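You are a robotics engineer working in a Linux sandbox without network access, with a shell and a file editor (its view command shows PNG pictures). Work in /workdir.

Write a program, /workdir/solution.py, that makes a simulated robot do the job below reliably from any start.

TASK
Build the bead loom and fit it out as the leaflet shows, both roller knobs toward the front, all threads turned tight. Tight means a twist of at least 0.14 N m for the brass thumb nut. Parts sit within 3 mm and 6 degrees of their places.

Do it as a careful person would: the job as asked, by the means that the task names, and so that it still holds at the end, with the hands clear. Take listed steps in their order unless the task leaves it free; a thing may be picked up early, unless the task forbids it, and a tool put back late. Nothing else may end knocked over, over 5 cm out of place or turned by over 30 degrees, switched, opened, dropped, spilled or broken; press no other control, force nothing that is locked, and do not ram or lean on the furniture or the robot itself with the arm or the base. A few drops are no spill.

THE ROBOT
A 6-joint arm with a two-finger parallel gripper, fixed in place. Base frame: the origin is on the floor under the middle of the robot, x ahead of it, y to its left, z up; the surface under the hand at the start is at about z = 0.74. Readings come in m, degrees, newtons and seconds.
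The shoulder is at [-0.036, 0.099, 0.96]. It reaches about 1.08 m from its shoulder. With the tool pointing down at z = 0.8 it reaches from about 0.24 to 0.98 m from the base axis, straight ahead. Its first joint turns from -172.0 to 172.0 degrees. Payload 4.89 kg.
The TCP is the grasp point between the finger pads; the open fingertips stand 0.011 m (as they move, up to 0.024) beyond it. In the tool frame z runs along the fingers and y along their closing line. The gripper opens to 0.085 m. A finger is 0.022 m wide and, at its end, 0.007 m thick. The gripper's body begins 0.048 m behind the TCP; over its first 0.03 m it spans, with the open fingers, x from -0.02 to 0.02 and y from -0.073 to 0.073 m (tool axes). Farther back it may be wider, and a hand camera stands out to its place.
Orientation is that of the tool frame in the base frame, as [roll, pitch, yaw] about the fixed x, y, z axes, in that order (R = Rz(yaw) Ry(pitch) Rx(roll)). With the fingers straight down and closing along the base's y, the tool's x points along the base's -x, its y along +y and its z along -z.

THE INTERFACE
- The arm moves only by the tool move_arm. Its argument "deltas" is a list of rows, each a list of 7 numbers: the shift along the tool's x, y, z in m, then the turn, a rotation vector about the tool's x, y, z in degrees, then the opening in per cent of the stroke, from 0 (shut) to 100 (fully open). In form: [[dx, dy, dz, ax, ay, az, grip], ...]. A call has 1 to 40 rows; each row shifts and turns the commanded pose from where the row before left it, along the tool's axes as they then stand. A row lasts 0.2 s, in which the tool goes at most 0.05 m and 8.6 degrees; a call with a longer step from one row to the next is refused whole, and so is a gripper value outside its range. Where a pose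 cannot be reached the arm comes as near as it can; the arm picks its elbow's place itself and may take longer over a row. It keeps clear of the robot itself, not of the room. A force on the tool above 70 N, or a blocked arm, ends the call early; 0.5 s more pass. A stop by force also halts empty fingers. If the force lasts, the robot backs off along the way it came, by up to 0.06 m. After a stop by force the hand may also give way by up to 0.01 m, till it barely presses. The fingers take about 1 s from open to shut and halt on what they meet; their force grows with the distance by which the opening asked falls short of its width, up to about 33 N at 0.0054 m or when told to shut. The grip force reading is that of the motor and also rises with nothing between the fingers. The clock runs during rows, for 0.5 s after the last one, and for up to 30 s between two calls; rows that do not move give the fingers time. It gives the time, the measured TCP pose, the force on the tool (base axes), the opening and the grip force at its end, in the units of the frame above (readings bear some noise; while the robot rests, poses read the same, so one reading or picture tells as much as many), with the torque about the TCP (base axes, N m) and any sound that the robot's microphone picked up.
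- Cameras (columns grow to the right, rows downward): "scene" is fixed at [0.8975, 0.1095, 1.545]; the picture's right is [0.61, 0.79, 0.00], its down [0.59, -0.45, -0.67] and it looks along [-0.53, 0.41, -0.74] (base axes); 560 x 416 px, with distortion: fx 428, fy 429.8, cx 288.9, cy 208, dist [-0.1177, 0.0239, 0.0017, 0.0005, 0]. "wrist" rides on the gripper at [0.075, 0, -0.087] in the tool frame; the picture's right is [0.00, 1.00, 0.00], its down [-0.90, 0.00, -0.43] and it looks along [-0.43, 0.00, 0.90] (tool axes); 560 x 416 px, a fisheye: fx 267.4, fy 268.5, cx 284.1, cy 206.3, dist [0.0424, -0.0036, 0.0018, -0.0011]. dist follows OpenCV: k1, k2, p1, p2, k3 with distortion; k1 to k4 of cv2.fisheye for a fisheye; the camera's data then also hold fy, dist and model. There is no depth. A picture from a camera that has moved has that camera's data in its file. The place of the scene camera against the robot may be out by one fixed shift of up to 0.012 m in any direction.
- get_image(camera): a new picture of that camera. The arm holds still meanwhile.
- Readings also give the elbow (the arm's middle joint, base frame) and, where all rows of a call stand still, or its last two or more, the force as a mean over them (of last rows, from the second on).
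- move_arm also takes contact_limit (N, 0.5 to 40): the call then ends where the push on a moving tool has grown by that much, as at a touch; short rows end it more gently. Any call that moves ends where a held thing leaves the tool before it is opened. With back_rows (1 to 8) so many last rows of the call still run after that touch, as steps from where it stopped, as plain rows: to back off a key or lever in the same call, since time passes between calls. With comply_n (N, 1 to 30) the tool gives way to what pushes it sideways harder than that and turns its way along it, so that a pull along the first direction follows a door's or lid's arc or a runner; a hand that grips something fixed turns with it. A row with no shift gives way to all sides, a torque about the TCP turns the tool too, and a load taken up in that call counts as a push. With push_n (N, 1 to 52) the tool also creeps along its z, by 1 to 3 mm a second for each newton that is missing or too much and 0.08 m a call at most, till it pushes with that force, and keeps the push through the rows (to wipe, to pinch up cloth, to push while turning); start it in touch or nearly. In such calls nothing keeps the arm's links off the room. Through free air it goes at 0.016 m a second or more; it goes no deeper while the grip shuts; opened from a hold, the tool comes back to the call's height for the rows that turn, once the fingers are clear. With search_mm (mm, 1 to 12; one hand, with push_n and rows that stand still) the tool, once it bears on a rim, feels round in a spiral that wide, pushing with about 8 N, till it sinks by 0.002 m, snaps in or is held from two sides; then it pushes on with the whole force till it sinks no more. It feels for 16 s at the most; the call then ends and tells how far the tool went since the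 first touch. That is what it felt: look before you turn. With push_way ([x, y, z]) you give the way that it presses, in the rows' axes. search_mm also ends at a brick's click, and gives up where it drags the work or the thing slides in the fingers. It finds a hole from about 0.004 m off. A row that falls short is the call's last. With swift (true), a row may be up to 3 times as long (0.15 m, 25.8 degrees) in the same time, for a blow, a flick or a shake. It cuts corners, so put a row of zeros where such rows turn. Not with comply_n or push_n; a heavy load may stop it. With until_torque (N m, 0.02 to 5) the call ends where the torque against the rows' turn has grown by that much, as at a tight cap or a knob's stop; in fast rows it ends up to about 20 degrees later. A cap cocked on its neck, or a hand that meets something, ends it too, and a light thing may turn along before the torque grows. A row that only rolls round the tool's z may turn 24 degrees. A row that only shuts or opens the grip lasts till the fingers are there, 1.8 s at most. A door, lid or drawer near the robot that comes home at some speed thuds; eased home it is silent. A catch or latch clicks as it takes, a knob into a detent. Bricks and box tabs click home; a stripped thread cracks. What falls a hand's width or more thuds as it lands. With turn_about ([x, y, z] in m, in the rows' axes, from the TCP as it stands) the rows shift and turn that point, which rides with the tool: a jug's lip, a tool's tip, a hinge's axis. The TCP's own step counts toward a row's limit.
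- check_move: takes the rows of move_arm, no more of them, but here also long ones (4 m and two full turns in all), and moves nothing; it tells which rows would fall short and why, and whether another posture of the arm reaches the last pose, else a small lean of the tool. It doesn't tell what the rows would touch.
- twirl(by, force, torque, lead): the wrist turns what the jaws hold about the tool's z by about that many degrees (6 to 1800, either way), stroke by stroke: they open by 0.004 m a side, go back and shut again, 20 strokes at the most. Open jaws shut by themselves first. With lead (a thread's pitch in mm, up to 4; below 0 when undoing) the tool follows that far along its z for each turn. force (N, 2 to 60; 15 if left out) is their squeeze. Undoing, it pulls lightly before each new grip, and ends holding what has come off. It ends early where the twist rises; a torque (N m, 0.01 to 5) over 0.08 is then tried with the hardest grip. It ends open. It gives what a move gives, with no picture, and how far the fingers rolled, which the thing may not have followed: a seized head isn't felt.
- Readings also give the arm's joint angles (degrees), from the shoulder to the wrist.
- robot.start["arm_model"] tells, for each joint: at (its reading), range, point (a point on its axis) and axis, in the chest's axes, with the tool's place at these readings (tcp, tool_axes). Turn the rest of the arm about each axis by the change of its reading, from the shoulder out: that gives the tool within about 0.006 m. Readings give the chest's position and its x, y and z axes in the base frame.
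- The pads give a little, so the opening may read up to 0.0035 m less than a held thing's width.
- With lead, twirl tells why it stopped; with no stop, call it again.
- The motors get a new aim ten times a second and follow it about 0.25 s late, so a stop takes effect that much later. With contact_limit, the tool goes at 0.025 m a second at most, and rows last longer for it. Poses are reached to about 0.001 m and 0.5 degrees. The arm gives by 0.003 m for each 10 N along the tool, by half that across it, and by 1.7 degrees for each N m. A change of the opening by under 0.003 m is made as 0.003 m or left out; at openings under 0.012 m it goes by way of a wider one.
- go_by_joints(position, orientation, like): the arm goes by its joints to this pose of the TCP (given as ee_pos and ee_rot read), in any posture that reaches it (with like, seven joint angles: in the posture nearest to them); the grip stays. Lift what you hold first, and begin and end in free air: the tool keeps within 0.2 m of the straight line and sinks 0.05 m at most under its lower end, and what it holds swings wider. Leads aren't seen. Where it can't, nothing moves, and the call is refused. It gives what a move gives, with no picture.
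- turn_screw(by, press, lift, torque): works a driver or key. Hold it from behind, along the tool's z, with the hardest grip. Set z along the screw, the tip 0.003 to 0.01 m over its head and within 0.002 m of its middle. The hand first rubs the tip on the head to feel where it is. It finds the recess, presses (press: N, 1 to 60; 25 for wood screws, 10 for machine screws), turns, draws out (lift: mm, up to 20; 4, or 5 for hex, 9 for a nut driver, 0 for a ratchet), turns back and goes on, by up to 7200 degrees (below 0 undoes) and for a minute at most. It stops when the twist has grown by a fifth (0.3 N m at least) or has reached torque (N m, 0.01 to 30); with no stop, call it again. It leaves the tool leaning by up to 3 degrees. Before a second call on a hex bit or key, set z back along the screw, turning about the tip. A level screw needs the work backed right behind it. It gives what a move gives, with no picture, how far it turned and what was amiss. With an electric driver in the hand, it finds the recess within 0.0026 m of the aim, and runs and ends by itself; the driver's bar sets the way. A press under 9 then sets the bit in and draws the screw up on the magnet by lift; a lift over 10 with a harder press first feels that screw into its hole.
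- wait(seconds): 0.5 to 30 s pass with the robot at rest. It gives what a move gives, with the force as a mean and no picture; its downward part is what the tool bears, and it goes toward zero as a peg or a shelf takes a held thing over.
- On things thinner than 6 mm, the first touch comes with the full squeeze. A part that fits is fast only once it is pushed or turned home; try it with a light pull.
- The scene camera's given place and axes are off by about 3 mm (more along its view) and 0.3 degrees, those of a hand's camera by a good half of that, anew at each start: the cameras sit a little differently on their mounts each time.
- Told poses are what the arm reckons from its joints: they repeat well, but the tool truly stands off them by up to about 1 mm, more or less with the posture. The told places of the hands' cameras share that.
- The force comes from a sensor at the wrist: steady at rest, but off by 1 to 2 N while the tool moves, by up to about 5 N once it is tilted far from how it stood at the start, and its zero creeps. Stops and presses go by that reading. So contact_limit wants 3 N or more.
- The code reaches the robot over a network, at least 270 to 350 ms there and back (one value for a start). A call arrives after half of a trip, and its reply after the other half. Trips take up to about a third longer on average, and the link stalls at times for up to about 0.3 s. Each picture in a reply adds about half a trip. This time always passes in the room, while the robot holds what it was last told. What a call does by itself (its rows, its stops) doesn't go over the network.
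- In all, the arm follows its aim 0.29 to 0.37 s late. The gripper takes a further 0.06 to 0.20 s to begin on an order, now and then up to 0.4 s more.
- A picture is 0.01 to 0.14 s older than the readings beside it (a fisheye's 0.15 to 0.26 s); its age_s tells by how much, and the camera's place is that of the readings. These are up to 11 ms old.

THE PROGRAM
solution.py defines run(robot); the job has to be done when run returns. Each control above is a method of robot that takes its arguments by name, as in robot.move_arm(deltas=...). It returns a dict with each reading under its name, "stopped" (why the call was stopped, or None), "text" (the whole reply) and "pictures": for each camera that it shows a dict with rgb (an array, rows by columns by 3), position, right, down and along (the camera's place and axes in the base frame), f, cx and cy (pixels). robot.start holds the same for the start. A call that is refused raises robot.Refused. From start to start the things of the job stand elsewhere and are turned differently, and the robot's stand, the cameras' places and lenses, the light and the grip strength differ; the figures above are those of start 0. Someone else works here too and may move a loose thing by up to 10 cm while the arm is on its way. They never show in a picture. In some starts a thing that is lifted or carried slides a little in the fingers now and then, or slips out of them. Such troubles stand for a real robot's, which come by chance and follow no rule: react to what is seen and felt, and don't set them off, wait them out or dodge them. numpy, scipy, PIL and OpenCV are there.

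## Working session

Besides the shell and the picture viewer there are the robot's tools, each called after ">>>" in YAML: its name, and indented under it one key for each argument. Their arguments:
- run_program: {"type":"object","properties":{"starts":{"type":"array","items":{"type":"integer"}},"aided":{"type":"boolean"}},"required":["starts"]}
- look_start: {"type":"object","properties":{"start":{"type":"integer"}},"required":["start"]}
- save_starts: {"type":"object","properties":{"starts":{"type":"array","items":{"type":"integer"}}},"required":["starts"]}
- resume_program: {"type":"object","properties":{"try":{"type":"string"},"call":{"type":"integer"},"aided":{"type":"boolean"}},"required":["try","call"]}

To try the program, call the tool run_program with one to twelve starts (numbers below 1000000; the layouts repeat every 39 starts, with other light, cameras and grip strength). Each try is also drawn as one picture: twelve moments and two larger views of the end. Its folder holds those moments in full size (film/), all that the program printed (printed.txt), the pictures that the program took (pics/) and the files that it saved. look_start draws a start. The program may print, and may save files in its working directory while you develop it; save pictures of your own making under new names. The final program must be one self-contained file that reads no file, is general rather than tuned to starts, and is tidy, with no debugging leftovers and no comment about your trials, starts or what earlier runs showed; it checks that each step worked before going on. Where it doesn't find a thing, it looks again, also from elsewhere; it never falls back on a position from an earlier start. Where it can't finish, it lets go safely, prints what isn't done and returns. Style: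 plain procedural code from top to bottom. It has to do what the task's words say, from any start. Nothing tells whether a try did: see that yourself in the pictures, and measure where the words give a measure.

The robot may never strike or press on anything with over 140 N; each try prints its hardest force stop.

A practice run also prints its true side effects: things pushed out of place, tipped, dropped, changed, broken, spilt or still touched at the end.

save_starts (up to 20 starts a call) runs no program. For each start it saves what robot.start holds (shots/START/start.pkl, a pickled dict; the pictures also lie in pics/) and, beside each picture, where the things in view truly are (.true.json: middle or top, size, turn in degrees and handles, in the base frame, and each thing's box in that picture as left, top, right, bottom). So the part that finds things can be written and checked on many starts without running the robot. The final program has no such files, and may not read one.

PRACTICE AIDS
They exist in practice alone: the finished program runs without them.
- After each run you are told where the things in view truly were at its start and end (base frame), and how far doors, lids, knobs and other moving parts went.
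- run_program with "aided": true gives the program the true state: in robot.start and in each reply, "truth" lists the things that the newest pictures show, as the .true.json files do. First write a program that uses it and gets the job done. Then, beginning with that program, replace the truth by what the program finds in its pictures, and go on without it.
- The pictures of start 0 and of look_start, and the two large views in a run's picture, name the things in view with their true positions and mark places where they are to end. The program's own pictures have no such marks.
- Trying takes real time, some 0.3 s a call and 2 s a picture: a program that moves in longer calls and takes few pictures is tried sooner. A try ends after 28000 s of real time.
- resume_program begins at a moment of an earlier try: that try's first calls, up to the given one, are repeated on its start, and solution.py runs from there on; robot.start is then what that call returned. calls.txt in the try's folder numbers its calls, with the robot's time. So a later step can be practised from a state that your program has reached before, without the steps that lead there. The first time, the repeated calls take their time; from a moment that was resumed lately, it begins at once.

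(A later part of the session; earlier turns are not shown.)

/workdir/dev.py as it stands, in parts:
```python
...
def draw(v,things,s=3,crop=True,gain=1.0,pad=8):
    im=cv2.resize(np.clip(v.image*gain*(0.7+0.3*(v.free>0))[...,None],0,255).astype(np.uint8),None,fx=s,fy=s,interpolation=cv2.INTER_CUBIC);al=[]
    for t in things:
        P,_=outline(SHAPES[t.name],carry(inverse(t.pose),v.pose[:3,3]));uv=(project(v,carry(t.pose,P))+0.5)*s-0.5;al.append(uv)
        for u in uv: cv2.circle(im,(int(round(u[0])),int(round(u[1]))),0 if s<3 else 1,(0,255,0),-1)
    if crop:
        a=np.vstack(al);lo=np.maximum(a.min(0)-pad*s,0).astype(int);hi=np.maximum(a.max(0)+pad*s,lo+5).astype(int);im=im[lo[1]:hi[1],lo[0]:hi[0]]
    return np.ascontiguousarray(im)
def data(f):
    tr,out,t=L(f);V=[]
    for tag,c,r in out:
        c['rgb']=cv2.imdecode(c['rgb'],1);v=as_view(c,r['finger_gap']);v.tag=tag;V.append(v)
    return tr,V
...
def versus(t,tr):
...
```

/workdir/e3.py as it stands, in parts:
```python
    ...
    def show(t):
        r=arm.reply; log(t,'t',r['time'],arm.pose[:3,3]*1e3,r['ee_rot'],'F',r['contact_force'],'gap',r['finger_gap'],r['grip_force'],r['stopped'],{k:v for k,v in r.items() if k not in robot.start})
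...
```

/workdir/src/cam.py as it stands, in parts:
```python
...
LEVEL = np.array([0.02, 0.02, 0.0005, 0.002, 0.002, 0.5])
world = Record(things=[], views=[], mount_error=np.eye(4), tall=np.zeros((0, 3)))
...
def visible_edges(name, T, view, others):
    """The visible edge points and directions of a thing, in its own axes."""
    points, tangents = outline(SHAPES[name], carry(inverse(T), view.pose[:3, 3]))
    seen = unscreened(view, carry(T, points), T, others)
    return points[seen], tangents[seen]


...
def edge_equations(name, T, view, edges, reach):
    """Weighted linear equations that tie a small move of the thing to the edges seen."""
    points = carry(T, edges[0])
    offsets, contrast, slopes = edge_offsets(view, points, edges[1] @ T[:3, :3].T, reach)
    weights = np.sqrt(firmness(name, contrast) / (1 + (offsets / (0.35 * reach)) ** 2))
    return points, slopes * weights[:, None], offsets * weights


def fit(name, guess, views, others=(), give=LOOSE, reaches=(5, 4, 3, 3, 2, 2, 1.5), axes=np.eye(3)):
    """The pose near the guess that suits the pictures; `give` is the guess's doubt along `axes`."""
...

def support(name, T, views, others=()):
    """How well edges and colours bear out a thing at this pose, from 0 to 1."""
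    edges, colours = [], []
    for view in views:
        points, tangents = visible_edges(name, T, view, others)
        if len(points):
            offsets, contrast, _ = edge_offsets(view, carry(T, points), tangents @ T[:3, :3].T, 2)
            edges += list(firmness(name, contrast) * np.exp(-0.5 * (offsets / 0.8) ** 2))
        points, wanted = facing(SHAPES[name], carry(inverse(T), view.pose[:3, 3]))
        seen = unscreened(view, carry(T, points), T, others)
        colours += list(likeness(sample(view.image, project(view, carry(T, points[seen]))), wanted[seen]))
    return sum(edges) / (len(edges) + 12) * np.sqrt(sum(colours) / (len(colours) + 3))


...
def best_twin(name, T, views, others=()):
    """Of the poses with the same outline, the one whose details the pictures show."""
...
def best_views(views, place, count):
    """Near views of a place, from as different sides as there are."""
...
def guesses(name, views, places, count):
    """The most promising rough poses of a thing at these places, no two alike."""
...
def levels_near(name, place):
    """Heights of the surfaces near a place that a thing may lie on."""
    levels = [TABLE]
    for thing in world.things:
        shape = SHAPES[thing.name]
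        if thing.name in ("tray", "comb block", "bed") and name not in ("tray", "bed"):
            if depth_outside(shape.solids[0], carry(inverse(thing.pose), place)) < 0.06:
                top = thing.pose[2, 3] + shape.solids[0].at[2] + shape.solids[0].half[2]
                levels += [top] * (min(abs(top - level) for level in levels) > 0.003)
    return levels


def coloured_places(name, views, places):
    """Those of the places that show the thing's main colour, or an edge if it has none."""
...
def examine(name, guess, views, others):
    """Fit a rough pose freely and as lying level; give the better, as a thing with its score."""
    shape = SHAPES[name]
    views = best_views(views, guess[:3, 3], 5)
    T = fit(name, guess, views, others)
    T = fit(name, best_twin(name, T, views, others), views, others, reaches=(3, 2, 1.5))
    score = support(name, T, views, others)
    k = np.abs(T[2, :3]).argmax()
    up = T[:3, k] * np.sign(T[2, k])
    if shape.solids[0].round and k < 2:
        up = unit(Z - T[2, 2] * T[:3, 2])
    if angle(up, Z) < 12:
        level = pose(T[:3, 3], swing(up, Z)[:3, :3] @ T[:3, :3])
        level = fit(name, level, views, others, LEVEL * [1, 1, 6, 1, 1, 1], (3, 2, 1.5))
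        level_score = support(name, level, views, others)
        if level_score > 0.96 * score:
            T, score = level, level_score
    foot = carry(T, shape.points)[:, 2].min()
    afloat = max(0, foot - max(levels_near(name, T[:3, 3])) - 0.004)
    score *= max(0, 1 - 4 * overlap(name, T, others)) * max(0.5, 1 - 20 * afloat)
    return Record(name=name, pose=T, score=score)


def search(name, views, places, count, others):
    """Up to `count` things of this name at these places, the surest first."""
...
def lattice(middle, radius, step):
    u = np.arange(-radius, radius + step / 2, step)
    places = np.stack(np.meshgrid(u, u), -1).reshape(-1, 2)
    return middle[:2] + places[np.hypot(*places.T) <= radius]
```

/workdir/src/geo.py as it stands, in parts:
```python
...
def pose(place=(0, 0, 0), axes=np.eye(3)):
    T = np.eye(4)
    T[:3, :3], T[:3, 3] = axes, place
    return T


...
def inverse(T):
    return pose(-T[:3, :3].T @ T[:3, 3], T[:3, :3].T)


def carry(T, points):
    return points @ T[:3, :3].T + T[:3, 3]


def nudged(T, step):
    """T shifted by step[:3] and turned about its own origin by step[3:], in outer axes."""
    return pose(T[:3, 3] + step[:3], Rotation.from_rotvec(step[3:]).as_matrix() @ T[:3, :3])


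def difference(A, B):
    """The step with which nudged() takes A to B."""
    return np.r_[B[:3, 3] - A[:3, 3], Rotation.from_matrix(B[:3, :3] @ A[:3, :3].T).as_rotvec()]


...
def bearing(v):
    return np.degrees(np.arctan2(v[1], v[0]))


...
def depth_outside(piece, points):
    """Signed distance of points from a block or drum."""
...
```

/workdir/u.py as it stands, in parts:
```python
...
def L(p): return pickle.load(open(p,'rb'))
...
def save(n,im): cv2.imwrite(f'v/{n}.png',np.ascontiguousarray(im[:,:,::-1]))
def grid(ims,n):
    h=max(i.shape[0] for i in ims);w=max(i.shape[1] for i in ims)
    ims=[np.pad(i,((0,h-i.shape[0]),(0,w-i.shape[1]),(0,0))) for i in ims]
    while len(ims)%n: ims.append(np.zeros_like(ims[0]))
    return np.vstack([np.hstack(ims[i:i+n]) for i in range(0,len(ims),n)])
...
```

```bash
cd /workdir; cat dev.py; cat u.py; cat t2.py; cat e2.py; cat tr.py
```

```text
import pickle,sys,time,glob,json,os
os.environ.setdefault('OPENBLAS_NUM_THREADS','1')
for _f in open('/workdir/src/ORDER').read().split(): exec(compile(open(f'/workdir/src/{_f}.py').read(),f'src/{_f}.py','exec'))
np.set_printoptions(precision=3,suppress=True,linewidth=170)
from u import save,grid,L,W,flow
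NM={'bead loom bed':'bed','loom cheek':'cheek','loom bridge':'bridge','warp roller':'roller','warp comb':'comb','red thread spool':'red spool','blue thread spool':'blue spool','yellow needle case':'needle case','seed bead tin':'tin','brass thumb nut':'nut'}
def draw(v,things,s=3,crop=True,gain=1.0,pad=8):
    im=cv2.resize(np.clip(v.image*gain*(0.7+0.3*(v.free>0))[...,None],0,255).astype(np.uint8),None,fx=s,fy=s,interpolation=cv2.INTER_CUBIC);al=[]
    for t in things:
        P,_=outline(SHAPES[t.name],carry(inverse(t.pose),v.pose[:3,3]));uv=(project(v,carry(t.pose,P))+0.5)*s-0.5;al.append(uv)
        for u in uv: cv2.circle(im,(int(round(u[0])),int(round(u[1]))),0 if s<3 else 1,(0,255,0),-1)
    if crop:
        a=np.vstack(al);lo=np.maximum(a.min(0)-pad*s,0).astype(int);hi=np.maximum(a.max(0)+pad*s,lo+5).astype(int);im=im[lo[1]:hi[1],lo[0]:hi[0]]
    return np.ascontiguousarray(im)
def data(f):
    tr,out,t=L(f);V=[]
    for tag,c,r in out:
        c['rgb']=cv2.imdecode(c['rgb'],1);v=as_view(c,r['finger_gap']);v.tag=tag;V.append(v)
    return tr,V
def centre(t): return carry(t.pose,np.array([0,0,{'bed':.031,'roller':-.007}.get(t.name,0)]))
def versus(t,tr):
    c=[x for x in tr if NM.get(x['name'])==t.name];tilt=angle(t.pose[:3,2],Z)
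    if not c: return f'{t.name} {t.score:.2f} z{t.pose[2,3]*1e3:.0f} t{tilt:.0f}',False
    x=min(c,key=lambda x:np.linalg.norm(centre(t)-x['centre']));d=np.linalg.norm(centre(t)-x['centre'])*1e3;tt=x['tilt']
    if t.name=='roller': tilt=abs(tilt-90)
    if t.name in('nut','red spool','blue spool'): tilt=min(tilt,180-tilt);tt=min(tt,180-tt)
    if t.name=='nut' and d>15: return f'nut {t.score:.2f} z{t.pose[2,3]*1e3:.0f} t{tilt:.0f}',False
    yaw=(bearing(t.pose[:3,0])-x['yaw']+180)%360-180 if t.name in('bed','cheek','bridge') and tt<30 else 0
    bad=d>4 or abs(tilt-tt)>8 or abs(yaw)>5
    return f"{'**' if bad else ''}{t.name} {t.score:.2f} d{d:.1f}"+(f" t{tilt:.0f}/{tt}" if max(tilt,tt)>3 else '')+(f' yaw{yaw:.0f}' if abs(yaw)>2 else ''),bad
from base import *
def L(p): return pickle.load(open(p,'rb'))
def W(p): return L(p)['pictures']['wrist']
def ortho(c,O,U,V,w,h,res=0.0003):
    xs=(np.arange(int(w/res))+0.5)*res-w/2; ys=(np.arange(int(h/res))+0.5)*res-h/2
    P=np.asarray(O)+xs[None,:,None]*np.asarray(U,float)+ys[:,None,None]*np.asarray(V,float)
    uv=project(c,P).astype(np.float32)
    return cv2.remap(c['rgb'],uv[...,0],uv[...,1],cv2.INTER_CUBIC)
def save(n,im): cv2.imwrite(f'v/{n}.png',np.ascontiguousarray(im[:,:,::-1]))
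def grid(ims,n):
    h=max(i.shape[0] for i in ims);w=max(i.shape[1] for i in ims)
    ims=[np.pad(i,((0,h-i.shape[0]),(0,w-i.shape[1]),(0,0))) for i in ims]
    while len(ims)%n: ims.append(np.zeros_like(ims[0]))
    return np.vstack([np.hstack(ims[i:i+n]) for i in range(0,len(ims),n)])
def ruled(c,O,U,V,w,h,res,step=0.01,gain=1.0):
    im=np.clip(ortho(c,O,U,V,w,h,res)*gain,0,255).astype(np.uint8)
    H,Wd=im.shape[:2]
    for k in range(-30,31):
        x=int(round((k*step+w/2)/res)); y=int(round((k*step+h/2)/res))
        if 0<=x<Wd:
            im[::4,x]=(0,255,255); cv2.putText(im,str(int(round(k*step*1000))),(x+1,10),0,0.35,(255,0,0),1)
        if 0<=y<H:
            im[y,::4]=(0,255,255); cv2.putText(im,str(int(round(-k*step*1000))),(1,y-1),0,0.35,(255,0,0),1)
    return im
def rz(a): return Rot.from_euler('z',a,degrees=True).as_matrix()
def flow(ims,width=1500):
    rows=[[]]
    for i in ims:
        i=i[:,:width]
        if sum(k.shape[1]+2 for k in rows[-1])+i.shape[1]>width and rows[-1]: rows.append([])
        rows[-1].append(i)
    R=[np.hstack([np.pad(i,((0,max(k.shape[0] for k in r)-i.shape[0]+2),(0,2),(0,0))) for i in r]) for r in rows]
    w=max(r.shape[1] for r in R)
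    return np.vstack([np.pad(r,((0,0),(0,w-r.shape[1]),(0,0))) for r in R])
from dev import *
for f in sorted(glob.glob('runs/*/data.pkl')):
    if len(sys.argv)>1 and not any(f.endswith(f'start{a}/data.pkl') for a in sys.argv[1:]): continue
    tr,V=data(f);world.things=[];t0=time.time()
    st=[v for v in V if v.tag=='start'];hi=[v for v in V if v.tag=='high'];sv=[v for v in V if v.tag=='survey']
    b=search('bed',st,lattice(st[0].tool[:3,3],0.7,0.008),1,[]);out=[versus(b[0],tr)[0]]
    world.things+=search('bed',hi,lattice(b[0].pose[:3,3],0.1,0.008),1,[])
    world.things+=search('tray',hi,lattice(b[0].pose[:3,3],0.5,0.008),2,world.things)
    world.things=[examine(t.name,t.pose,sv,[]) for t in world.things]
    P=lattice(b[0].pose[:3,3],0.7,0.004);S=np.c_[P,np.full(len(P),TABLE)]
    P=P[np.min([depth_outside(SHAPES[t.name].solids[0],carry(inverse(t.pose),S)) for t in world.things],0)<0.1]
    tm=[time.time()-t0]
    for n,k in (('comb block',1),('roller',2),('bridge',2),('cheek',4),('tin',1),('needle case',1),('red spool',1),('blue spool',1),('nut',4),('comb',2)):
        t0=time.time();r=search(n,sv,P,k+1,world.things);world.things+=r[:k];tm.append(time.time()-t0)
        for t in r[:k]: t.next=r[k].score if len(r)>k else 0
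    print(f,np.round(tm,1),out,' | '.join(versus(t,tr)[0]+(f' ({t.next:.2f})' if getattr(t,'next',0)>0.2 else '') for t in world.things),flush=True)
    pickle.dump(world.things,open(f.replace('data','things'),'wb'))
import pickle,time
def run(robot):
    learn_arm(robot.start); arm.robot=robot; arm.grip=100; note(robot.start)
    tr=robot.start['truth']; out=[]; t0=time.time()
    def shot(tag):
        c=robot.get_image(camera='wrist')['pictures']['wrist']
        out.append((tag,c,{k:v for k,v in arm.reply.items() if k not in('pictures','truth')}))
    bed=[t for t in tr if t['name']=='bead loom bed'][0]['centre']
    rl=[t for t in tr if t['name']=='warp roller']; a=min((t['yaw'] for t in rl),key=abs); a=round(a/45)*45
    F=shift(*bed[:2],0)@turn(Z,a)
    P=carry(inverse(F),np.array([t['centre'] for t in tr])); mid=(P.min(0)+P.max(0))/2; F=F@shift(mid[0],mid[1])
    x,y=arm.pose[:2,3]; b=bearing(outward(arm.pose))
    for d in (-70,70):
        if travel(upright(x,y,1.17,b+d)): shot('start')
    for du in (-0.07,0,0.07):
        if travel(upright(*carry(F,np.array([du,-0.08,1.15])),a+90)): shot('high')
    for k,u in enumerate(np.linspace(-0.48,0.48,7)):
        for v in ((-0.13,0.05) if k%2==0 else (0.05,-0.13)):
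            T=upright(*carry(F,np.array([u,v,0.91])),a+90)
            for _ in range(8):
                if joints_for(T) is not None and joints_for(shift(z=0.02)@T) is not None: break
                r=np.hypot(T[0,3]-0.06,T[1,3]); T=pose(outward(T)*(-0.03 if r>0.5 else 0.03))@T
            if travel(T,0.91): shot('survey')
    odd=sorted([t for t in tr if t['name']!='bead loom bed'],key=lambda t:-(t['tilt']>4)-0.5*np.random.rand()-0.3*('comb' in t['name']))[:4]
    for t in odd:
        c=np.array(t['centre']); b=bearing(outward(pose(c)))
        for d in (-110,0,110):
            T=upright(c[0],c[1],0.845 if np.linalg.norm(c[:2]-bed[:2])>0.22 else 0.865,b+d)@shift(0.015)
            for _ in range(8):
                if joints_for(T) is not None and joints_for(shift(z=0.03)@T) is not None: break
                r=np.hypot(T[0,3]-0.06,T[1,3]); T=pose(outward(T)*(-0.03 if r>0.5 else 0.03))@T
            if travel(T,0.87): shot(('close',t['name'],tuple(c)))
    for o in out: o[1]['rgb']=cv2.imencode('.png',o[1]['rgb'])[1]
    pickle.dump((tr,out,time.time()-t0),open('data.pkl','wb'))
import json,pickle,collections
def truth(s):
    a=json.load(open(f'shots/{s}/pics/000_scene.true.json'))['things']
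    b=json.load(open(f'shots/{s}/pics/000_wrist.true.json'))['things']
    return a if len(a)>=len(b) else b
if __name__=='__main__':
  for s in range(39):
    t=truth(s)
    st=pickle.load(open(f'shots/{s}/start.pkl','rb'))
    d=collections.defaultdict(list)
    for x in t: d[x['name']].append(x)
    b=d['bead loom bed'][0]
    print(s,len(t),'bed',b['centre'],b['yaw'],'ch',[x['tilt'] for x in d['loom cheek']],'br',[(x['tilt'],x['foot_top_z'][0]) for x in d['loom bridge']],'ro',[(x['tilt'],x['yaw']) for x in d['warp roller']],'co',[x['tilt'] for x in d['warp comb']], [(k[:3],v[0]['tilt'],len(v)) for k,v in d.items() if k not in('bead loom bed','loom cheek','loom bridge','warp roller','warp comb')])
```

```bash
cd /workdir; python3 - <<'E'
s=open('src/cam.py').read()
s=s.replace("""                levels += [top] * (min(abs(top - level) for level in levels) > 0.003)
""","""                if min(abs(top - level) for level in levels) > 0.003:
                    levels.append(top)
""")
open('src/cam.py','w').write(s)
E
(python3 t2.py 5 8 13 > o1.txt 2>&1 & python3 t2.py 23 33 35 > o2.txt 2>&1; wait); cat o1.txt o2.txt
```

```text
runs/006_start13/data.pkl [5.1 4.2 3.4 3.7 3.7 1.4 0.8 0.8 0.8 1.2 2.1] ['**bed 0.51 d9.4'] bed 0.64 d1.9 | tray 0.41 z746 t1 | tray 0.45 z744 t0 | comb block 0.70 z751 t0 (0.21) | roller 0.62 d2.1 (0.39) | roller 0.59 d2.1 (0.39) | bridge 0.70 d2.4 (0.32) | bridge 0.65 d2.8 t8/8 (0.32) | cheek 0.68 d2.2 t68/68 (0.24) | cheek 0.64 d3.3 t90/90 (0.24) | cheek 0.45 d2.4 (0.24) | **cheek 0.37 d3.6 t92/0 yaw-42 (0.24) | tin 0.64 d1.4 | needle case 0.45 d1.6 (0.35) | red spool 0.64 d1.8 | blue spool 0.54 d1.6 | nut 0.58 z755 t0 (0.33) | nut 0.56 d1.8 t7/0 (0.33) | nut 0.53 z747 t0 (0.33) | nut 0.39 z750 t87 (0.33) | **comb 0.45 d63.7 t20/15 (0.24) |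 **comb 0.28 d200.5 t90/15 (0.24)
runs/006_start5/data.pkl [4.  3.7 2.8 3.1 3.6 1.3 0.8 0.8 0.6 1.2 2.2] ['bed 0.65 d2.7'] bed 0.65 d1.4 | tray 0.37 z750 t0 | tray 0.43 z747 t1 | comb block 0.67 z753 t0 (0.28) | roller 0.58 d2.7 (0.40) | roller 0.57 d2.2 (0.40) | bridge 0.26 d4.0 t0/8 yaw3 | **bridge 0.25 d5.9 yaw-6 | cheek 0.70 d2.4 (0.45) | cheek 0.69 d1.5 t90/90 (0.45) | cheek 0.58 d1.5 (0.45) | **cheek 0.51 d271.5 t106/90 (0.45) | **tin 0.12 d36.5 t20/0 | **needle case 0.35 d794.5 t90/0 (0.30) | red spool 0.62 d2.5 | blue spool 0.54 d1.6 t90/90 | nut 0.56 z750 t16 | nut 0.51 z745 t11 | **nut 0.12 d8.9 t13/0 | nut 0.08 z759 t90 | comb 0.61 d1.9 (0.54) | **comb 0.58 d158.7 t79/0 (0.54)
runs/006_start8/data.pkl [4.4 4.2 2.6 2.9 3.4 1.1 0.6 0.3 0.5 1.  1.6] ['**bed 0.35 d10.8 yaw-5'] **bed 0.15 d19.4 yaw9 | tray 0.42 z743 t0 | tray 0.00 z739 t0 | comb block 0.76 z746 t0 (0.26) | **roller 0.65 d5.8 (0.44) | **roller 0.64 d6.1 (0.44) | **bridge 0.24 d3.6 t5/0 yaw14 | **bridge 0.08 d10.4 yaw-8 | **cheek 0.48 d5.1 t91/0 yaw54 (0.39) | **cheek 0.48 d3.1 t90/0 yaw-96 (0.39) | **cheek 0.45 d4.6 t90/0 yaw-75 (0.39) | **cheek 0.41 d4.4 t90/0 yaw-98 (0.39) | **tin 0.70 d6.6 | **needle case 0.52 d6.1 (0.41) | **red spool 0.60 d6.1 t46/47 | **blue spool 0.57 d6.1 | **nut 0.62 d6.5 (0.30) | nut 0.57 z749 t0 (0.30) | nut 0.57 z749 t0 (0.30) | nut 0.52 z749 t0 (0.30) | **comb 0.61 d3.9 t98/111 (0.41) | **comb 0.57 d4.1 t90/100 (0.41)
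runs/006_start23/data.pkl [5.2 4.1 2.8 2.9 3.6 1.3 0.7 0.8 0.7 1.1 2. ] ['bed 0.69 d3.0'] bed 0.66 d2.7 | tray 0.42 z745 t0 | tray 0.38 z742 t0 | comb block 0.57 z749 t0 (0.32) | roller 0.63 d3.2 (0.40) | roller 0.59 d3.4 (0.40) | **bridge 0.35 d13.6 | **bridge 0.25 d2.1 yaw-10 | cheek 0.72 d2.2 t90/90 (0.37) | cheek 0.69 d1.9 t90/90 (0.37) | **cheek 0.40 d4.7 t90/0 yaw45 (0.37) | cheek 0.39 d2.5 (0.37) | tin 0.64 d3.4 | needle case 0.50 d3.8 (0.45) | red spool 0.64 d3.0 | blue spool 0.55 d2.8 | nut 0.58 z754 t0 (0.33) | nut 0.57 d2.7 (0.33) | nut 0.56 z753 t0 (0.33) | nut 0.41 z749 t90 (0.33) | comb 0.64 d3.2 (0.49) | comb 0.51 d3.1 (0.49)
Traceback (most recent call last):
  File "/workdir/t2.py", line 11, in <module>
    P=P[np.min([depth_outside(SHAPES[t.name].solids[0],carry(inverse(t.pose),S)) for t in world.things],0)<0.1]
        ~~~~~~^^^^^^^^^^^^^^^^^^^^^^^^^^^^^^^^^^^^^^^^^^^^^^^^^^^^^^^^^^^^^^^^^^^^^^^^^^^^^^^^^^^^^^^^^^^^
ValueError: zero-size array to reduction operation minimum which has no identity
```

View /workdir/start0/pics/000_scene.png

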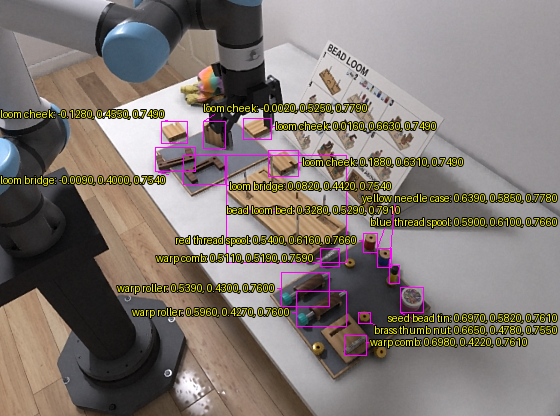

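```bash
cd /workdir; cat > t3.py <<'E'
from dev import *
ims=[]
for s in (5,8,13,23,33,35):
    tr,V=data(f'runs/006_start{s}/data.pkl')
    hi=[v for v in V if v.tag=='high']
    ims.append(np.clip(hi[1].image,0,255).astype(np.uint8))
    print(s,[v.tag if isinstance(v.tag,str) else 'c' for v in V].count('start'),len(hi))
save('a',grid(ims,3))
E
python3 t3.py
```

```text
5 2 3
8 2 3
13 2 3
23 2 3
33 2 3
35 2 3
```

View /workdir/v/a.png

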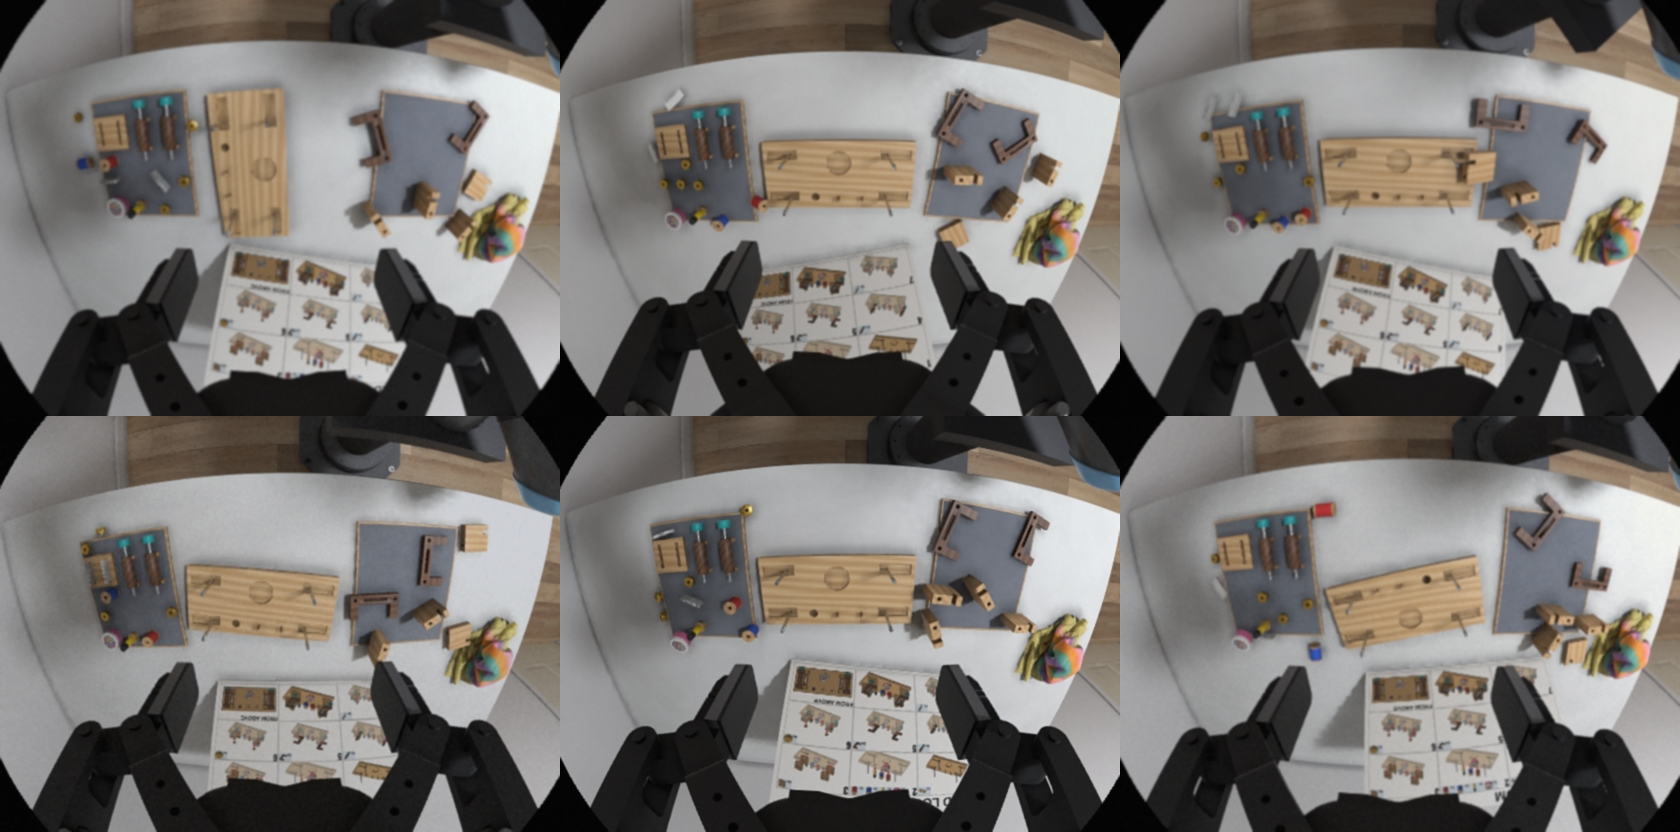

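```bash
cd /workdir; cat > t3.py <<'E'
from dev import *
ims=[]
for s in (8,33,13):
    tr,V=data(f'runs/006_start{s}/data.pkl');world.things=[]
    st=[v for v in V if v.tag=='start']
    P=lattice(st[0].tool[:3,3],0.7,0.008)
    Q=coloured_places('bed',st,P);print(len(P),len(Q))
    G=guesses('bed',st,Q,7)
    E=[examine('bed',T,st,[]) for T in G]
    for T,e in zip(G,E): print(s,T[:3,3],round(bearing(T[:3,0])),versus(e,tr)[0],e.pose[:3,3],round(support('bed',e.pose,st),2))
    e=max(E,key=lambda e:e.score)
    for v in st: ims.append(draw(v,[e],1,False))
save('a',grid(ims,2))
E
python3 t3.py
```

```text
24024 5120
8 [0.4196 0.4717 0.76  ] 0 **bed 0.00 d10.1 [0.4254 0.4659 0.7499] 0.57
8 [0.4196 0.4797 0.76  ] 171 **bed 0.14 d14.6 t3/0 yaw-8 [0.4198 0.4764 0.7571] 0.23
8 [0.4196 0.4557 0.76  ] 175 **bed 0.35 d10.8 yaw-5 [0.4171 0.4578 0.759 ] 0.3
8 [0.4196 0.4877 0.76  ] 9 **bed 0.00 d20.3 t3/0 yaw-171 [0.4238 0.4857 0.7534] 0.22
8 [ 0.2196 -0.0963  0.76  ] 102 **bed 0.00 d596.9 t4/0 yaw102 [ 0.221  -0.0938  0.7515] 0.14
8 [ 0.2116 -0.0723  0.76  ] 102 **bed 0.16 d583.0 yaw97 [ 0.2123 -0.0778  0.7636] 0.14
8 [0.2436 0.1757 0.76  ] 0 **bed 0.00 d344.5 t4/0 yaw-179 [0.2512 0.1664 0.7497] 0.12
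24024 5914
33 [0.4184 0.4144 0.76  ] 0 **bed 0.00 d84.7 [0.4151 0.4245 0.7526] 0.33
33 [0.4024 0.4144 0.76  ] 171 **bed 0.24 d68.8 yaw-8 [0.4006 0.4133 0.762 ] 0.21
33 [0.2664 0.4304 0.76  ] 175 **bed 0.00 d66.9 yaw174 [0.2664 0.4304 0.76  ] 0.29
33 [0.2424 0.4224 0.76  ] 5 **bed 0.00 d97.4 yaw3 [0.2355 0.427  0.7511] 0.24
33 [0.4264 0.4064 0.76  ] 166 **bed 0.00 d94.5 yaw166 [0.426  0.4097 0.755 ] 0.17
33 [ 0.3304 -0.4576  0.76  ] 74 **bed 0.30 d871.9 yaw69 [ 0.3257 -0.4548  0.7577] 0.3
33 [0.2664 0.4144 0.76  ] 5 **bed 0.00 d74.8 yaw-178 [0.2586 0.4227 0.7473] 0.31
24024 4826
13 [0.5933 0.0665 0.76  ] 134 **bed 0.51 d9.4 [0.5933 0.0623 0.7694] 0.53
13 [0.5933 0.0505 0.76  ] 143 **bed 0.26 d11.9 yaw5 [0.5909 0.0534 0.7643] 0.26
13 [0.6493 0.0105 0.76  ] 138 **bed 0.23 d77.4 t4/0 yaw-179 [0.647  0.0094 0.7685] 0.23
13 [0.6333 0.0185 0.76  ] 125 **bed 0.10 d60.8 yaw169 [0.6343 0.0172 0.7584] 0.15
13 [ 0.0173 -0.4535  0.76  ] 32 **bed 0.18 d764.9 yaw78 [ 0.0266 -0.4488  0.7718] 0.21
13 [ 0.0013 -0.4695  0.76  ] 32 **bed 0.25 d768.5 t4/0 yaw75 [ 0.0243 -0.4498  0.7787] 0.29
13 [ 0.0413 -0.4375  0.76  ] 32 **bed 0.00 d764.2 yaw78 [ 0.0273 -0.4485  0.7469] 0.21
```

View /workdir/v/a.png

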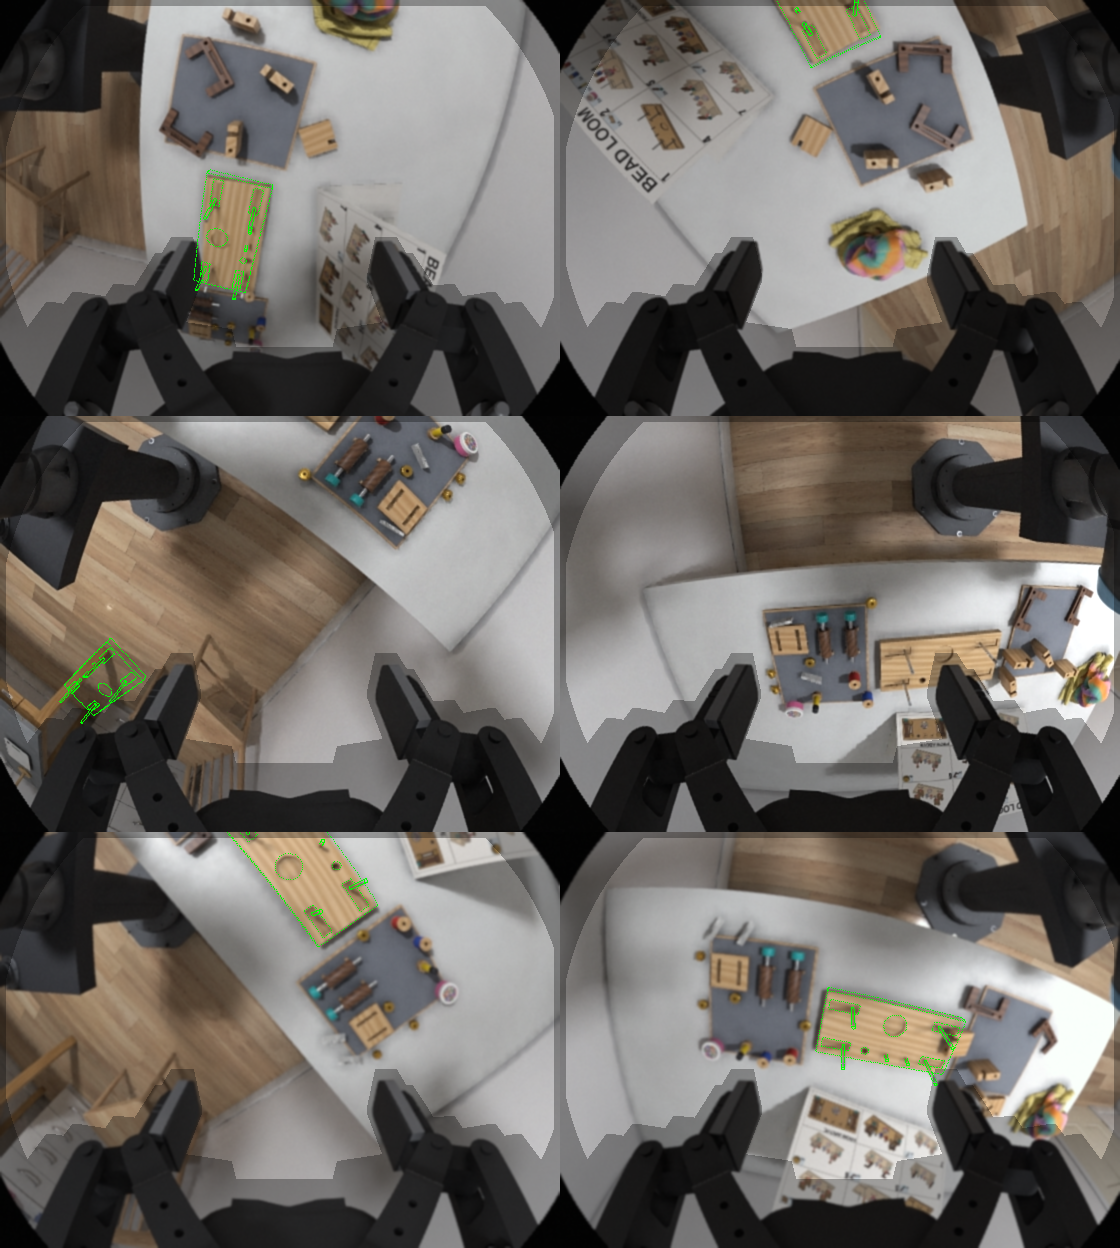

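```bash
cd /workdir; python3 - <<'E'
s=open('src/cam.py').read()
s=s.replace('''def support(name, T, views, others=()):''','''def calibrate(things, views):
    """Fit the camera's place on the hand, together with the poses of level things that the views show."""
    prior = np.r_[[0.003] * 3, [0.004] * 3, np.tile(LEVEL * [1, 1, 0.1, 1, 1, 1], len(things))] ** -2.0
    for reach in (7, 6, 5, 4, 3, 3, 2, 2, 1.5, 1.5):
        H, g = np.diag(prior), np.zeros(len(prior))
        g[:6] = prior[:6] * difference(world.mount_error, np.eye(4))
        for (k, thing), view in itertools.product(enumerate(things, 1), views):
            edges = visible_edges(thing.name, thing.pose, view, ())
            if len(edges[0]):
                points, slopes, offsets = edge_equations(thing.name, thing.pose, view, edges, reach)
                A, eye, axes = np.zeros((len(points), len(prior))), view.pose[:3, 3], view.told[:3, :3]
                A[:, :6] = -np.hstack([slopes @ axes, np.cross(points - eye, slopes) @ axes])
                A[:, 6 * k:6 * k + 6] = np.hstack([slopes, np.cross(points - thing.pose[:3, 3], slopes)])
                H, g = H + A.T @ A, g + A.T @ offsets
        steps = np.linalg.solve(H, g).reshape(-1, 6)
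        world.mount_error = nudged(world.mount_error, steps[0])
        for thing, step in zip(things, steps[1:]):
            thing.pose = nudged(thing.pose, step)
        for view in views:
            view.pose, view.maps = view.told @ world.mount_error, None


def support(name, T, views, others=()):''')
s=s.replace('''    views = best_views(views, guess[:3, 3], 5)
    T = fit(name, guess, views, others)
''','''    views = best_views(views, guess[:3, 3], 5)
    if name in ("bed", "tray"):
        T = fit(name, guess, views, others, LEVEL * [1, 1, 0.2, 0.2, 0.2, 1], (7, 6, 5, 4, 3, 3, 2, 2, 1.5))
        T = best_twin(name, T, views, others)
        return Record(name=name, pose=T, score=support(name, T, views, others))
    T = fit(name, guess, views, others)
''')
open('src/cam.py','w').write(s)
E
cat > t3.py <<'E'
from dev import *
for s in (5,8,13,23,33,35):
    world.mount_error=np.eye(4);world.things=[]
    tr,V=data(f'runs/006_start{s}/data.pkl')
    b=[t for t in tr if t['name']=='bead loom bed'][0]
    hi=[v for v in V if v.tag=='high']
    bed=search('bed',hi,lattice(np.array(b['centre']),0.1,0.008),1,[])[0];print(s,versus(bed,tr)[0],bed.pose[2,3])
    t0=time.time()
    calibrate([bed],[v for v in V if v.tag in('high','start')]);print('  ',difference(np.eye(4),world.mount_error)*1e3,versus(bed,tr)[0])
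    for v in V: v.pose=v.told@world.mount_error
    calibrate([bed],V);bed.score=support('bed',bed.pose,hi);print('  ',difference(np.eye(4),world.mount_error)*1e3,versus(bed,tr)[0],bed.pose[2,3],time.time()-t0)
    pickle.dump((world.mount_error,bed),open(f'runs/006_start{s}/cal.pkl','wb'))
E
python3 t3.py
```

```text
5 bed 0.62 d1.0 0.7600048662412623
   [ 0.4835 -0.2173 -0.0121  1.0238 -0.0182 -2.4684] bed 0.62 d0.4
   [-0.9122 -1.4537  0.7085  0.0439  2.7882 -1.2844] bed 0.59 d0.3 0.7600104977384392 1.158782720565796
8 bed 0.60 d2.0 0.7597907016858444
   [-0.9697  1.7407 -6.8322 -3.0532 -0.7091 -2.9173] bed 0.60 d0.3
   [-0.5929  0.7531 -5.6376 -4.0314 -1.8829 -1.7263] bed 0.74 d0.5 0.7597450312082988 1.23429274559021
13 bed 0.67 d2.0 0.7598999369352162
   [ 0.7984 -0.6402 -2.9142  1.9135 -0.268  -0.4064] bed 0.67 d0.4
   [-0.6417 -1.2383 -1.5507  2.3958  0.3961  1.4916] bed 0.67 d0.9 0.7598903207257767 1.2694308757781982
23 bed 0.74 d2.4 0.7598382210937598
   [-1.8391  3.1177 -2.4384  1.9593 -4.8858  2.5863] **bed 0.74 d6.1
   [-6.554   3.5362 -1.1212  4.8745 -0.5464  3.1084] **bed 0.76 d7.5 0.7598096844922351 1.192784309387207
33 bed 0.77 d0.6 0.7600885217536613
   [ 0.0367  1.3682  1.4415  2.2586 -1.4557 -1.6347] bed 0.77 d1.5
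   [-1.171  -1.2276  2.4342 -1.0773  1.2589 -1.2393] bed 0.76 d0.7 0.7600974234077902 1.3246235847473145
35 bed 0.73 d1.9 0.7601292819119112
   [ 1.8845 -0.6853  1.9103  0.8644  1.0572 -0.9773] bed 0.73 d0.5
   [ 2.2096 -1.9195  2.8643 -1.0599 -0.5121 -0.0751] bed 0.73 d0.5 0.760146923324962 1.3805201053619385
```

```bash
cd /workdir; cat > t4.py <<'E'
from dev import *
s=23
world.mount_error,bed=L(f'runs/006_start{s}/cal.pkl')
tr,V=data(f'runs/006_start{s}/data.pkl')
ims=[]
for i,v in enumerate(V):
    n=len(visible_edges('bed',bed.pose,v,())[0])
    if n>100:
        T=fit('bed',bed.pose,[v],(),LEVEL,(7,6,5,4,3,2,2,1.5))
        print(i,v.tag if isinstance(v.tag,str) else 'c',n,round(bearing(-v.tool[:3,0])),round(support('bed',bed.pose,[v]),2),round(support('bed',T,[v]),2),difference(bed.pose,T)[[0,1,5]]*1e3)
E
python3 t4.py; ls runs/006_start23; head -c 1500 runs/006_start23/printed.txt
```

```text
1 start 461 -20 0.65 0.67 [-1.095   0.7913 -6.5205]
2 high 778 0 0.74 0.75 [ 0.1357 -0.1773 -1.223 ]
3 high 778 0 0.75 0.77 [ 0.2925 -0.4491 -1.2635]
4 high 776 0 0.76 0.79 [ 0.0711 -0.623   0.0781]
5 survey 278 0 0.69 0.7 [-0.02   -0.5266 -5.0997]
7 survey 432 0 0.66 0.69 [-0.1662 -0.983  -2.2834]
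8 survey 403 0 0.64 0.65 [ 0.3897 -0.6493 -0.4202]
9 survey 342 0 0.62 0.65 [ 0.8898 -0.4946  0.0356]
10 survey 732 0 0.71 0.75 [-0.0477 -0.5877 -0.3874]
11 survey 685 0 0.72 0.75 [ 0.2225 -0.2306  0.7613]
12 survey 363 0 0.64 0.67 [0.8707 0.0536 1.0858]
13 survey 402 0 0.61 0.63 [ 0.4553  0.2578 -0.1816]
14 survey 687 0 0.7 0.74 [0.3046 0.4806 0.6092]
15 survey 505 0 0.69 0.75 [-0.1289  1.0425  0.958 ]
16 survey 312 0 0.58 0.61 [0.8018 1.0741 1.236 ]
17 survey 267 0 0.67 0.7 [ 0.6302  1.1893 -0.6368]
18 survey 190 0 0.68 0.69 [-0.4402  0.7192  4.416 ]
25 c 191 -173 0.19 0.22 [  1.1787  -1.1497 -10.1034]
26 c 103 -63 0.37 0.31 [-0.6406  1.03    5.3306]
28 c 120 -174 0.24 0.26 [ -0.3747  -0.1569 -12.5876]
cal.pkl
calls.txt
data.pkl
film
film.png
pics
printed.txt
solution.py
things.pkl
```

```bash
cd /workdir; cat > t2.py <<'E'
from dev import *
for s in sys.argv[1:]:
    world.mount_error,bed=L(f'runs/006_start{s}/cal.pkl')
    if s=='23': world.mount_error=nudged(np.eye(4),np.array([-0.5,0,-1.1,1,0,2])*1e-3)
    tr,V=data(f'runs/006_start{s}/data.pkl');world.things=[];t0=time.time()
    hi=[v for v in V if v.tag=='high'];sv=[v for v in V if v.tag=='survey']
    world.things=[examine('bed',bed.pose,sv,[])]
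    world.things+=search('tray',hi,lattice(bed.pose[:3,3],0.5,0.008),2,world.things)
    world.things=[examine(t.name,t.pose,sv,[]) for t in world.things]
    P=lattice(bed.pose[:3,3],0.7,0.004);S=np.c_[P,np.full(len(P),TABLE)]
    P=P[np.min([depth_outside(SHAPES[t.name].solids[0],carry(inverse(t.pose),S)) for t in world.things],0)<0.1]
    tm=[time.time()-t0]
    for n,k in (('comb block',1),('roller',2),('bridge',2),('cheek',4),('tin',1),('needle case',1),('red spool',1),('blue spool',1),('nut',4),('comb',2)):
        t0=time.time();r=search(n,sv,P,k+1,world.things);world.things+=r[:k];tm.append(time.time()-t0)
        for t in r[:k]: t.next=r[k].score if len(r)>k else 0
    print(s,np.round(tm,1),' | '.join(versus(t,tr)[0]+(f' ({t.next:.2f})' if getattr(t,'next',0)>0.2 else '') for t in world.things),flush=True)
    pickle.dump(world.things,open(f'runs/006_start{s}/things.pkl','wb'))
E
(python3 t2.py 5 8 13 > o1.txt 2>&1 & python3 t2.py 23 33 35 > o2.txt 2>&1; wait); cat o1.txt o2.txt
```

```text
5 [2.1 4.2 2.3 2.7 3.6 1.  0.6 0.  0.  0.9 1.6] bed 0.67 d0.2 | tray 0.46 z744 t0 | tray 0.45 z744 t0 | comb block 0.31 z752 t4 (0.22) | roller 0.40 d3.0 (0.21) | **roller 0.22 d394.3 (0.21) | bridge 0.70 d0.5 | bridge 0.20 d0.8 t9/8 | cheek 0.70 d0.9 (0.47) | cheek 0.70 d1.1 (0.47) | cheek 0.70 d1.1 (0.47) | **cheek 0.51 d273.0 t106/90 (0.47) | **tin 0.11 d272.1 t12/0 | **needle case 0.37 d796.0 t83/0 (0.31) | nut 0.38 z748 t81 (0.30) | **nut 0.36 d1.3 t78/0 (0.30) | nut 0.32 z752 t90 (0.30) | **nut 0.31 d8.4 t18/0 (0.30) | **comb 0.38 d144.4 (0.34) | **comb 0.36 d424.4 t8/0 (0.34)
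8 [1.9 3.9 2.6 2.7 3.2 1.1 0.6 0.3 0.5 0.9 1.7] bed 0.71 d0.8 | tray 0.49 z744 t0 | tray 0.48 z744 t0 | comb block 0.77 z752 t0 (0.29) | roller 0.66 d1.2 (0.41) | roller 0.65 d1.2 (0.41) | bridge 0.75 d0.6 (0.27) | bridge 0.73 d0.7 (0.27) | cheek 0.77 d0.8 (0.46) | cheek 0.75 d0.8 t90/90 (0.46) | cheek 0.72 d0.9 (0.46) | cheek 0.70 d0.7 (0.46) | tin 0.70 d0.7 | needle case 0.52 d0.9 (0.44) | red spool 0.65 d0.7 t46/47 | blue spool 0.60 d1.0 (0.23) | nut 0.61 d0.6 | nut 0.58 z755 t0 | nut 0.58 z755 t0 | nut 0.53 z755 t0 | **comb 0.62 d2.6 t79/100 (0.58) | **comb 0.61 d2.6 t98/111 (0.58)
13 [1.8 4.1 3.1 2.9 2.9 1.  0.5 0.6 0.6 1.  1.8] bed 0.66 d0.8 | tray 0.49 z744 t0 | tray 0.41 z744 t0 | comb block 0.69 z752 t0 (0.32) | roller 0.62 d1.2 (0.42) | roller 0.59 d0.5 (0.42) | bridge 0.70 d0.4 (0.32) | bridge 0.66 d0.3 t8/8 (0.32) | cheek 0.72 d1.1 (0.25) | cheek 0.71 d0.8 (0.25) | cheek 0.65 d0.9 t90/90 (0.25) | cheek 0.44 d1.2 t70/68 (0.25) | tin 0.67 d1.5 | needle case 0.46 d1.3 (0.35) | red spool 0.65 d1.2 | blue spool 0.54 d1.4 | nut 0.56 z755 t0 (0.33) | nut 0.55 d1.1 t7/0 (0.33) | nut 0.52 z747 t0 (0.33) | nut 0.40 z751 t87 (0.33) | **comb 0.59 d36.2 t74/14 (0.52) | **comb 0.55 d53.9 t13/15 (0.52)
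23 [2.2 3.9 2.5 2.7 3.1 1.1 0.6 0.7 0.6 0.9 1.7] bed 0.69 d1.4 | tray 0.52 z744 t0 | tray 0.41 z744 t0 | comb block 0.59 z750 t0 (0.32) | roller 0.63 d2.3 (0.41) | roller 0.62 d2.5 (0.41) | bridge 0.73 d2.0 (0.41) | bridge 0.69 d1.8 (0.41) | cheek 0.76 d1.1 t90/90 (0.43) | cheek 0.76 d1.5 (0.43) | cheek 0.75 d1.3 t90/90 (0.43) | cheek 0.70 d1.1 (0.43) | tin 0.68 d2.3 | needle case 0.52 d2.0 (0.46) | red spool 0.66 d1.8 | blue spool 0.58 d1.8 | nut 0.59 d1.6 | nut 0.59 z754 t0 | nut 0.58 z754 t0 | nut 0.45 z750 t82 | comb 0.70 d2.2 (0.33) | **comb 0.49 d57.6 t73/0 (0.33)
33 [1.6 3.6 2.2 2.6 3.  0.9 0.6 0.6 0.7 0.8 1.6] bed 0.70 d0.5 | tray 0.46 z744 t0 | tray 0.46 z744 t0 | comb block 0.72 z752 t0 (0.51) | roller 0.63 d0.7 (0.43) | roller 0.63 d0.9 (0.43) | bridge 0.77 d1.1 (0.36) | bridge 0.60 d0.5 (0.36) | cheek 0.85 d1.1 (0.51) | cheek 0.73 d0.9 (0.51) | cheek 0.72 d1.4 (0.51) | cheek 0.66 d1.0 (0.51) | tin 0.71 d0.7 t19/18 | needle case 0.55 d0.4 (0.39) | red spool 0.70 d0.8 | blue spool 0.64 d0.9 | nut 0.64 d0.5 | nut 0.56 z750 t17 | nut 0.52 z749 t27 | nut 0.48 z750 t20 | comb 0.79 d0.6 (0.44) | **comb 0.60 d12.1 t76/0 (0.44)
35 [1.7 3.6 2.5 2.7 2.9 0.9 0.6 0.6 0.5 0.9 1.5] bed 0.72 d0.4 | tray 0.46 z744 t0 | tray 0.50 z744 t0 | comb block 0.69 z752 t0 (0.31) | roller 0.66 d1.8 (0.39) | roller 0.60 d1.6 (0.39) | bridge 0.72 d1.2 (0.39) | bridge 0.66 d1.2 (0.39) | cheek 0.76 d1.4 (0.45) | cheek 0.72 d1.6 (0.45) | cheek 0.65 d1.2 t90/90 (0.45) | cheek 0.64 d1.4 (0.45) | tin 0.70 d1.4 t21/20 | needle case 0.49 d0.7 (0.35) | red spool 0.66 d1.4 t90/90 | blue spool 0.56 d1.1 t90/90 | nut 0.57 z756 t0 (0.33) | nut 0.56 z756 t0 (0.33) | **nut 0.52 d0.6 t6/15 (0.33) | nut 0.52 z756 t0 (0.33) | comb 0.63 d0.8 t90/90 (0.42) | **comb 0.51 d135.7 t82/90 (0.42)
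```

```bash
cd /workdir; cat > t5.py <<'E'
from dev import *
s=sys.argv[1]
world.mount_error,bed=L(f'runs/006_start{s}/cal.pkl')
tr,V=data(f'runs/006_start{s}/data.pkl');th=L(f'runs/006_start{s}/things.pkl')
hi=[v for v in V if v.tag=='high'];sv=[v for v in V if v.tag=='survey']
print([(t.name,t.pose[:3,3].round(3)) for t in th[:4]])
save('a',grid([draw(hi[1],th,2,False)[:520]]+[np.hstack([np.clip(sv[i].image,0,255).astype(np.uint8) for i in (j,j+1)]) for j in (0,10)],1))
E
python3 t5.py 5
```

```text
[('bed', array([0.487, 0.42 , 0.76 ])), ('tray', array([0.135, 0.397, 0.744])), ('tray', array([0.135, 0.396, 0.744])), ('comb block', array([-0.011,  0.453,  0.752]))]
```

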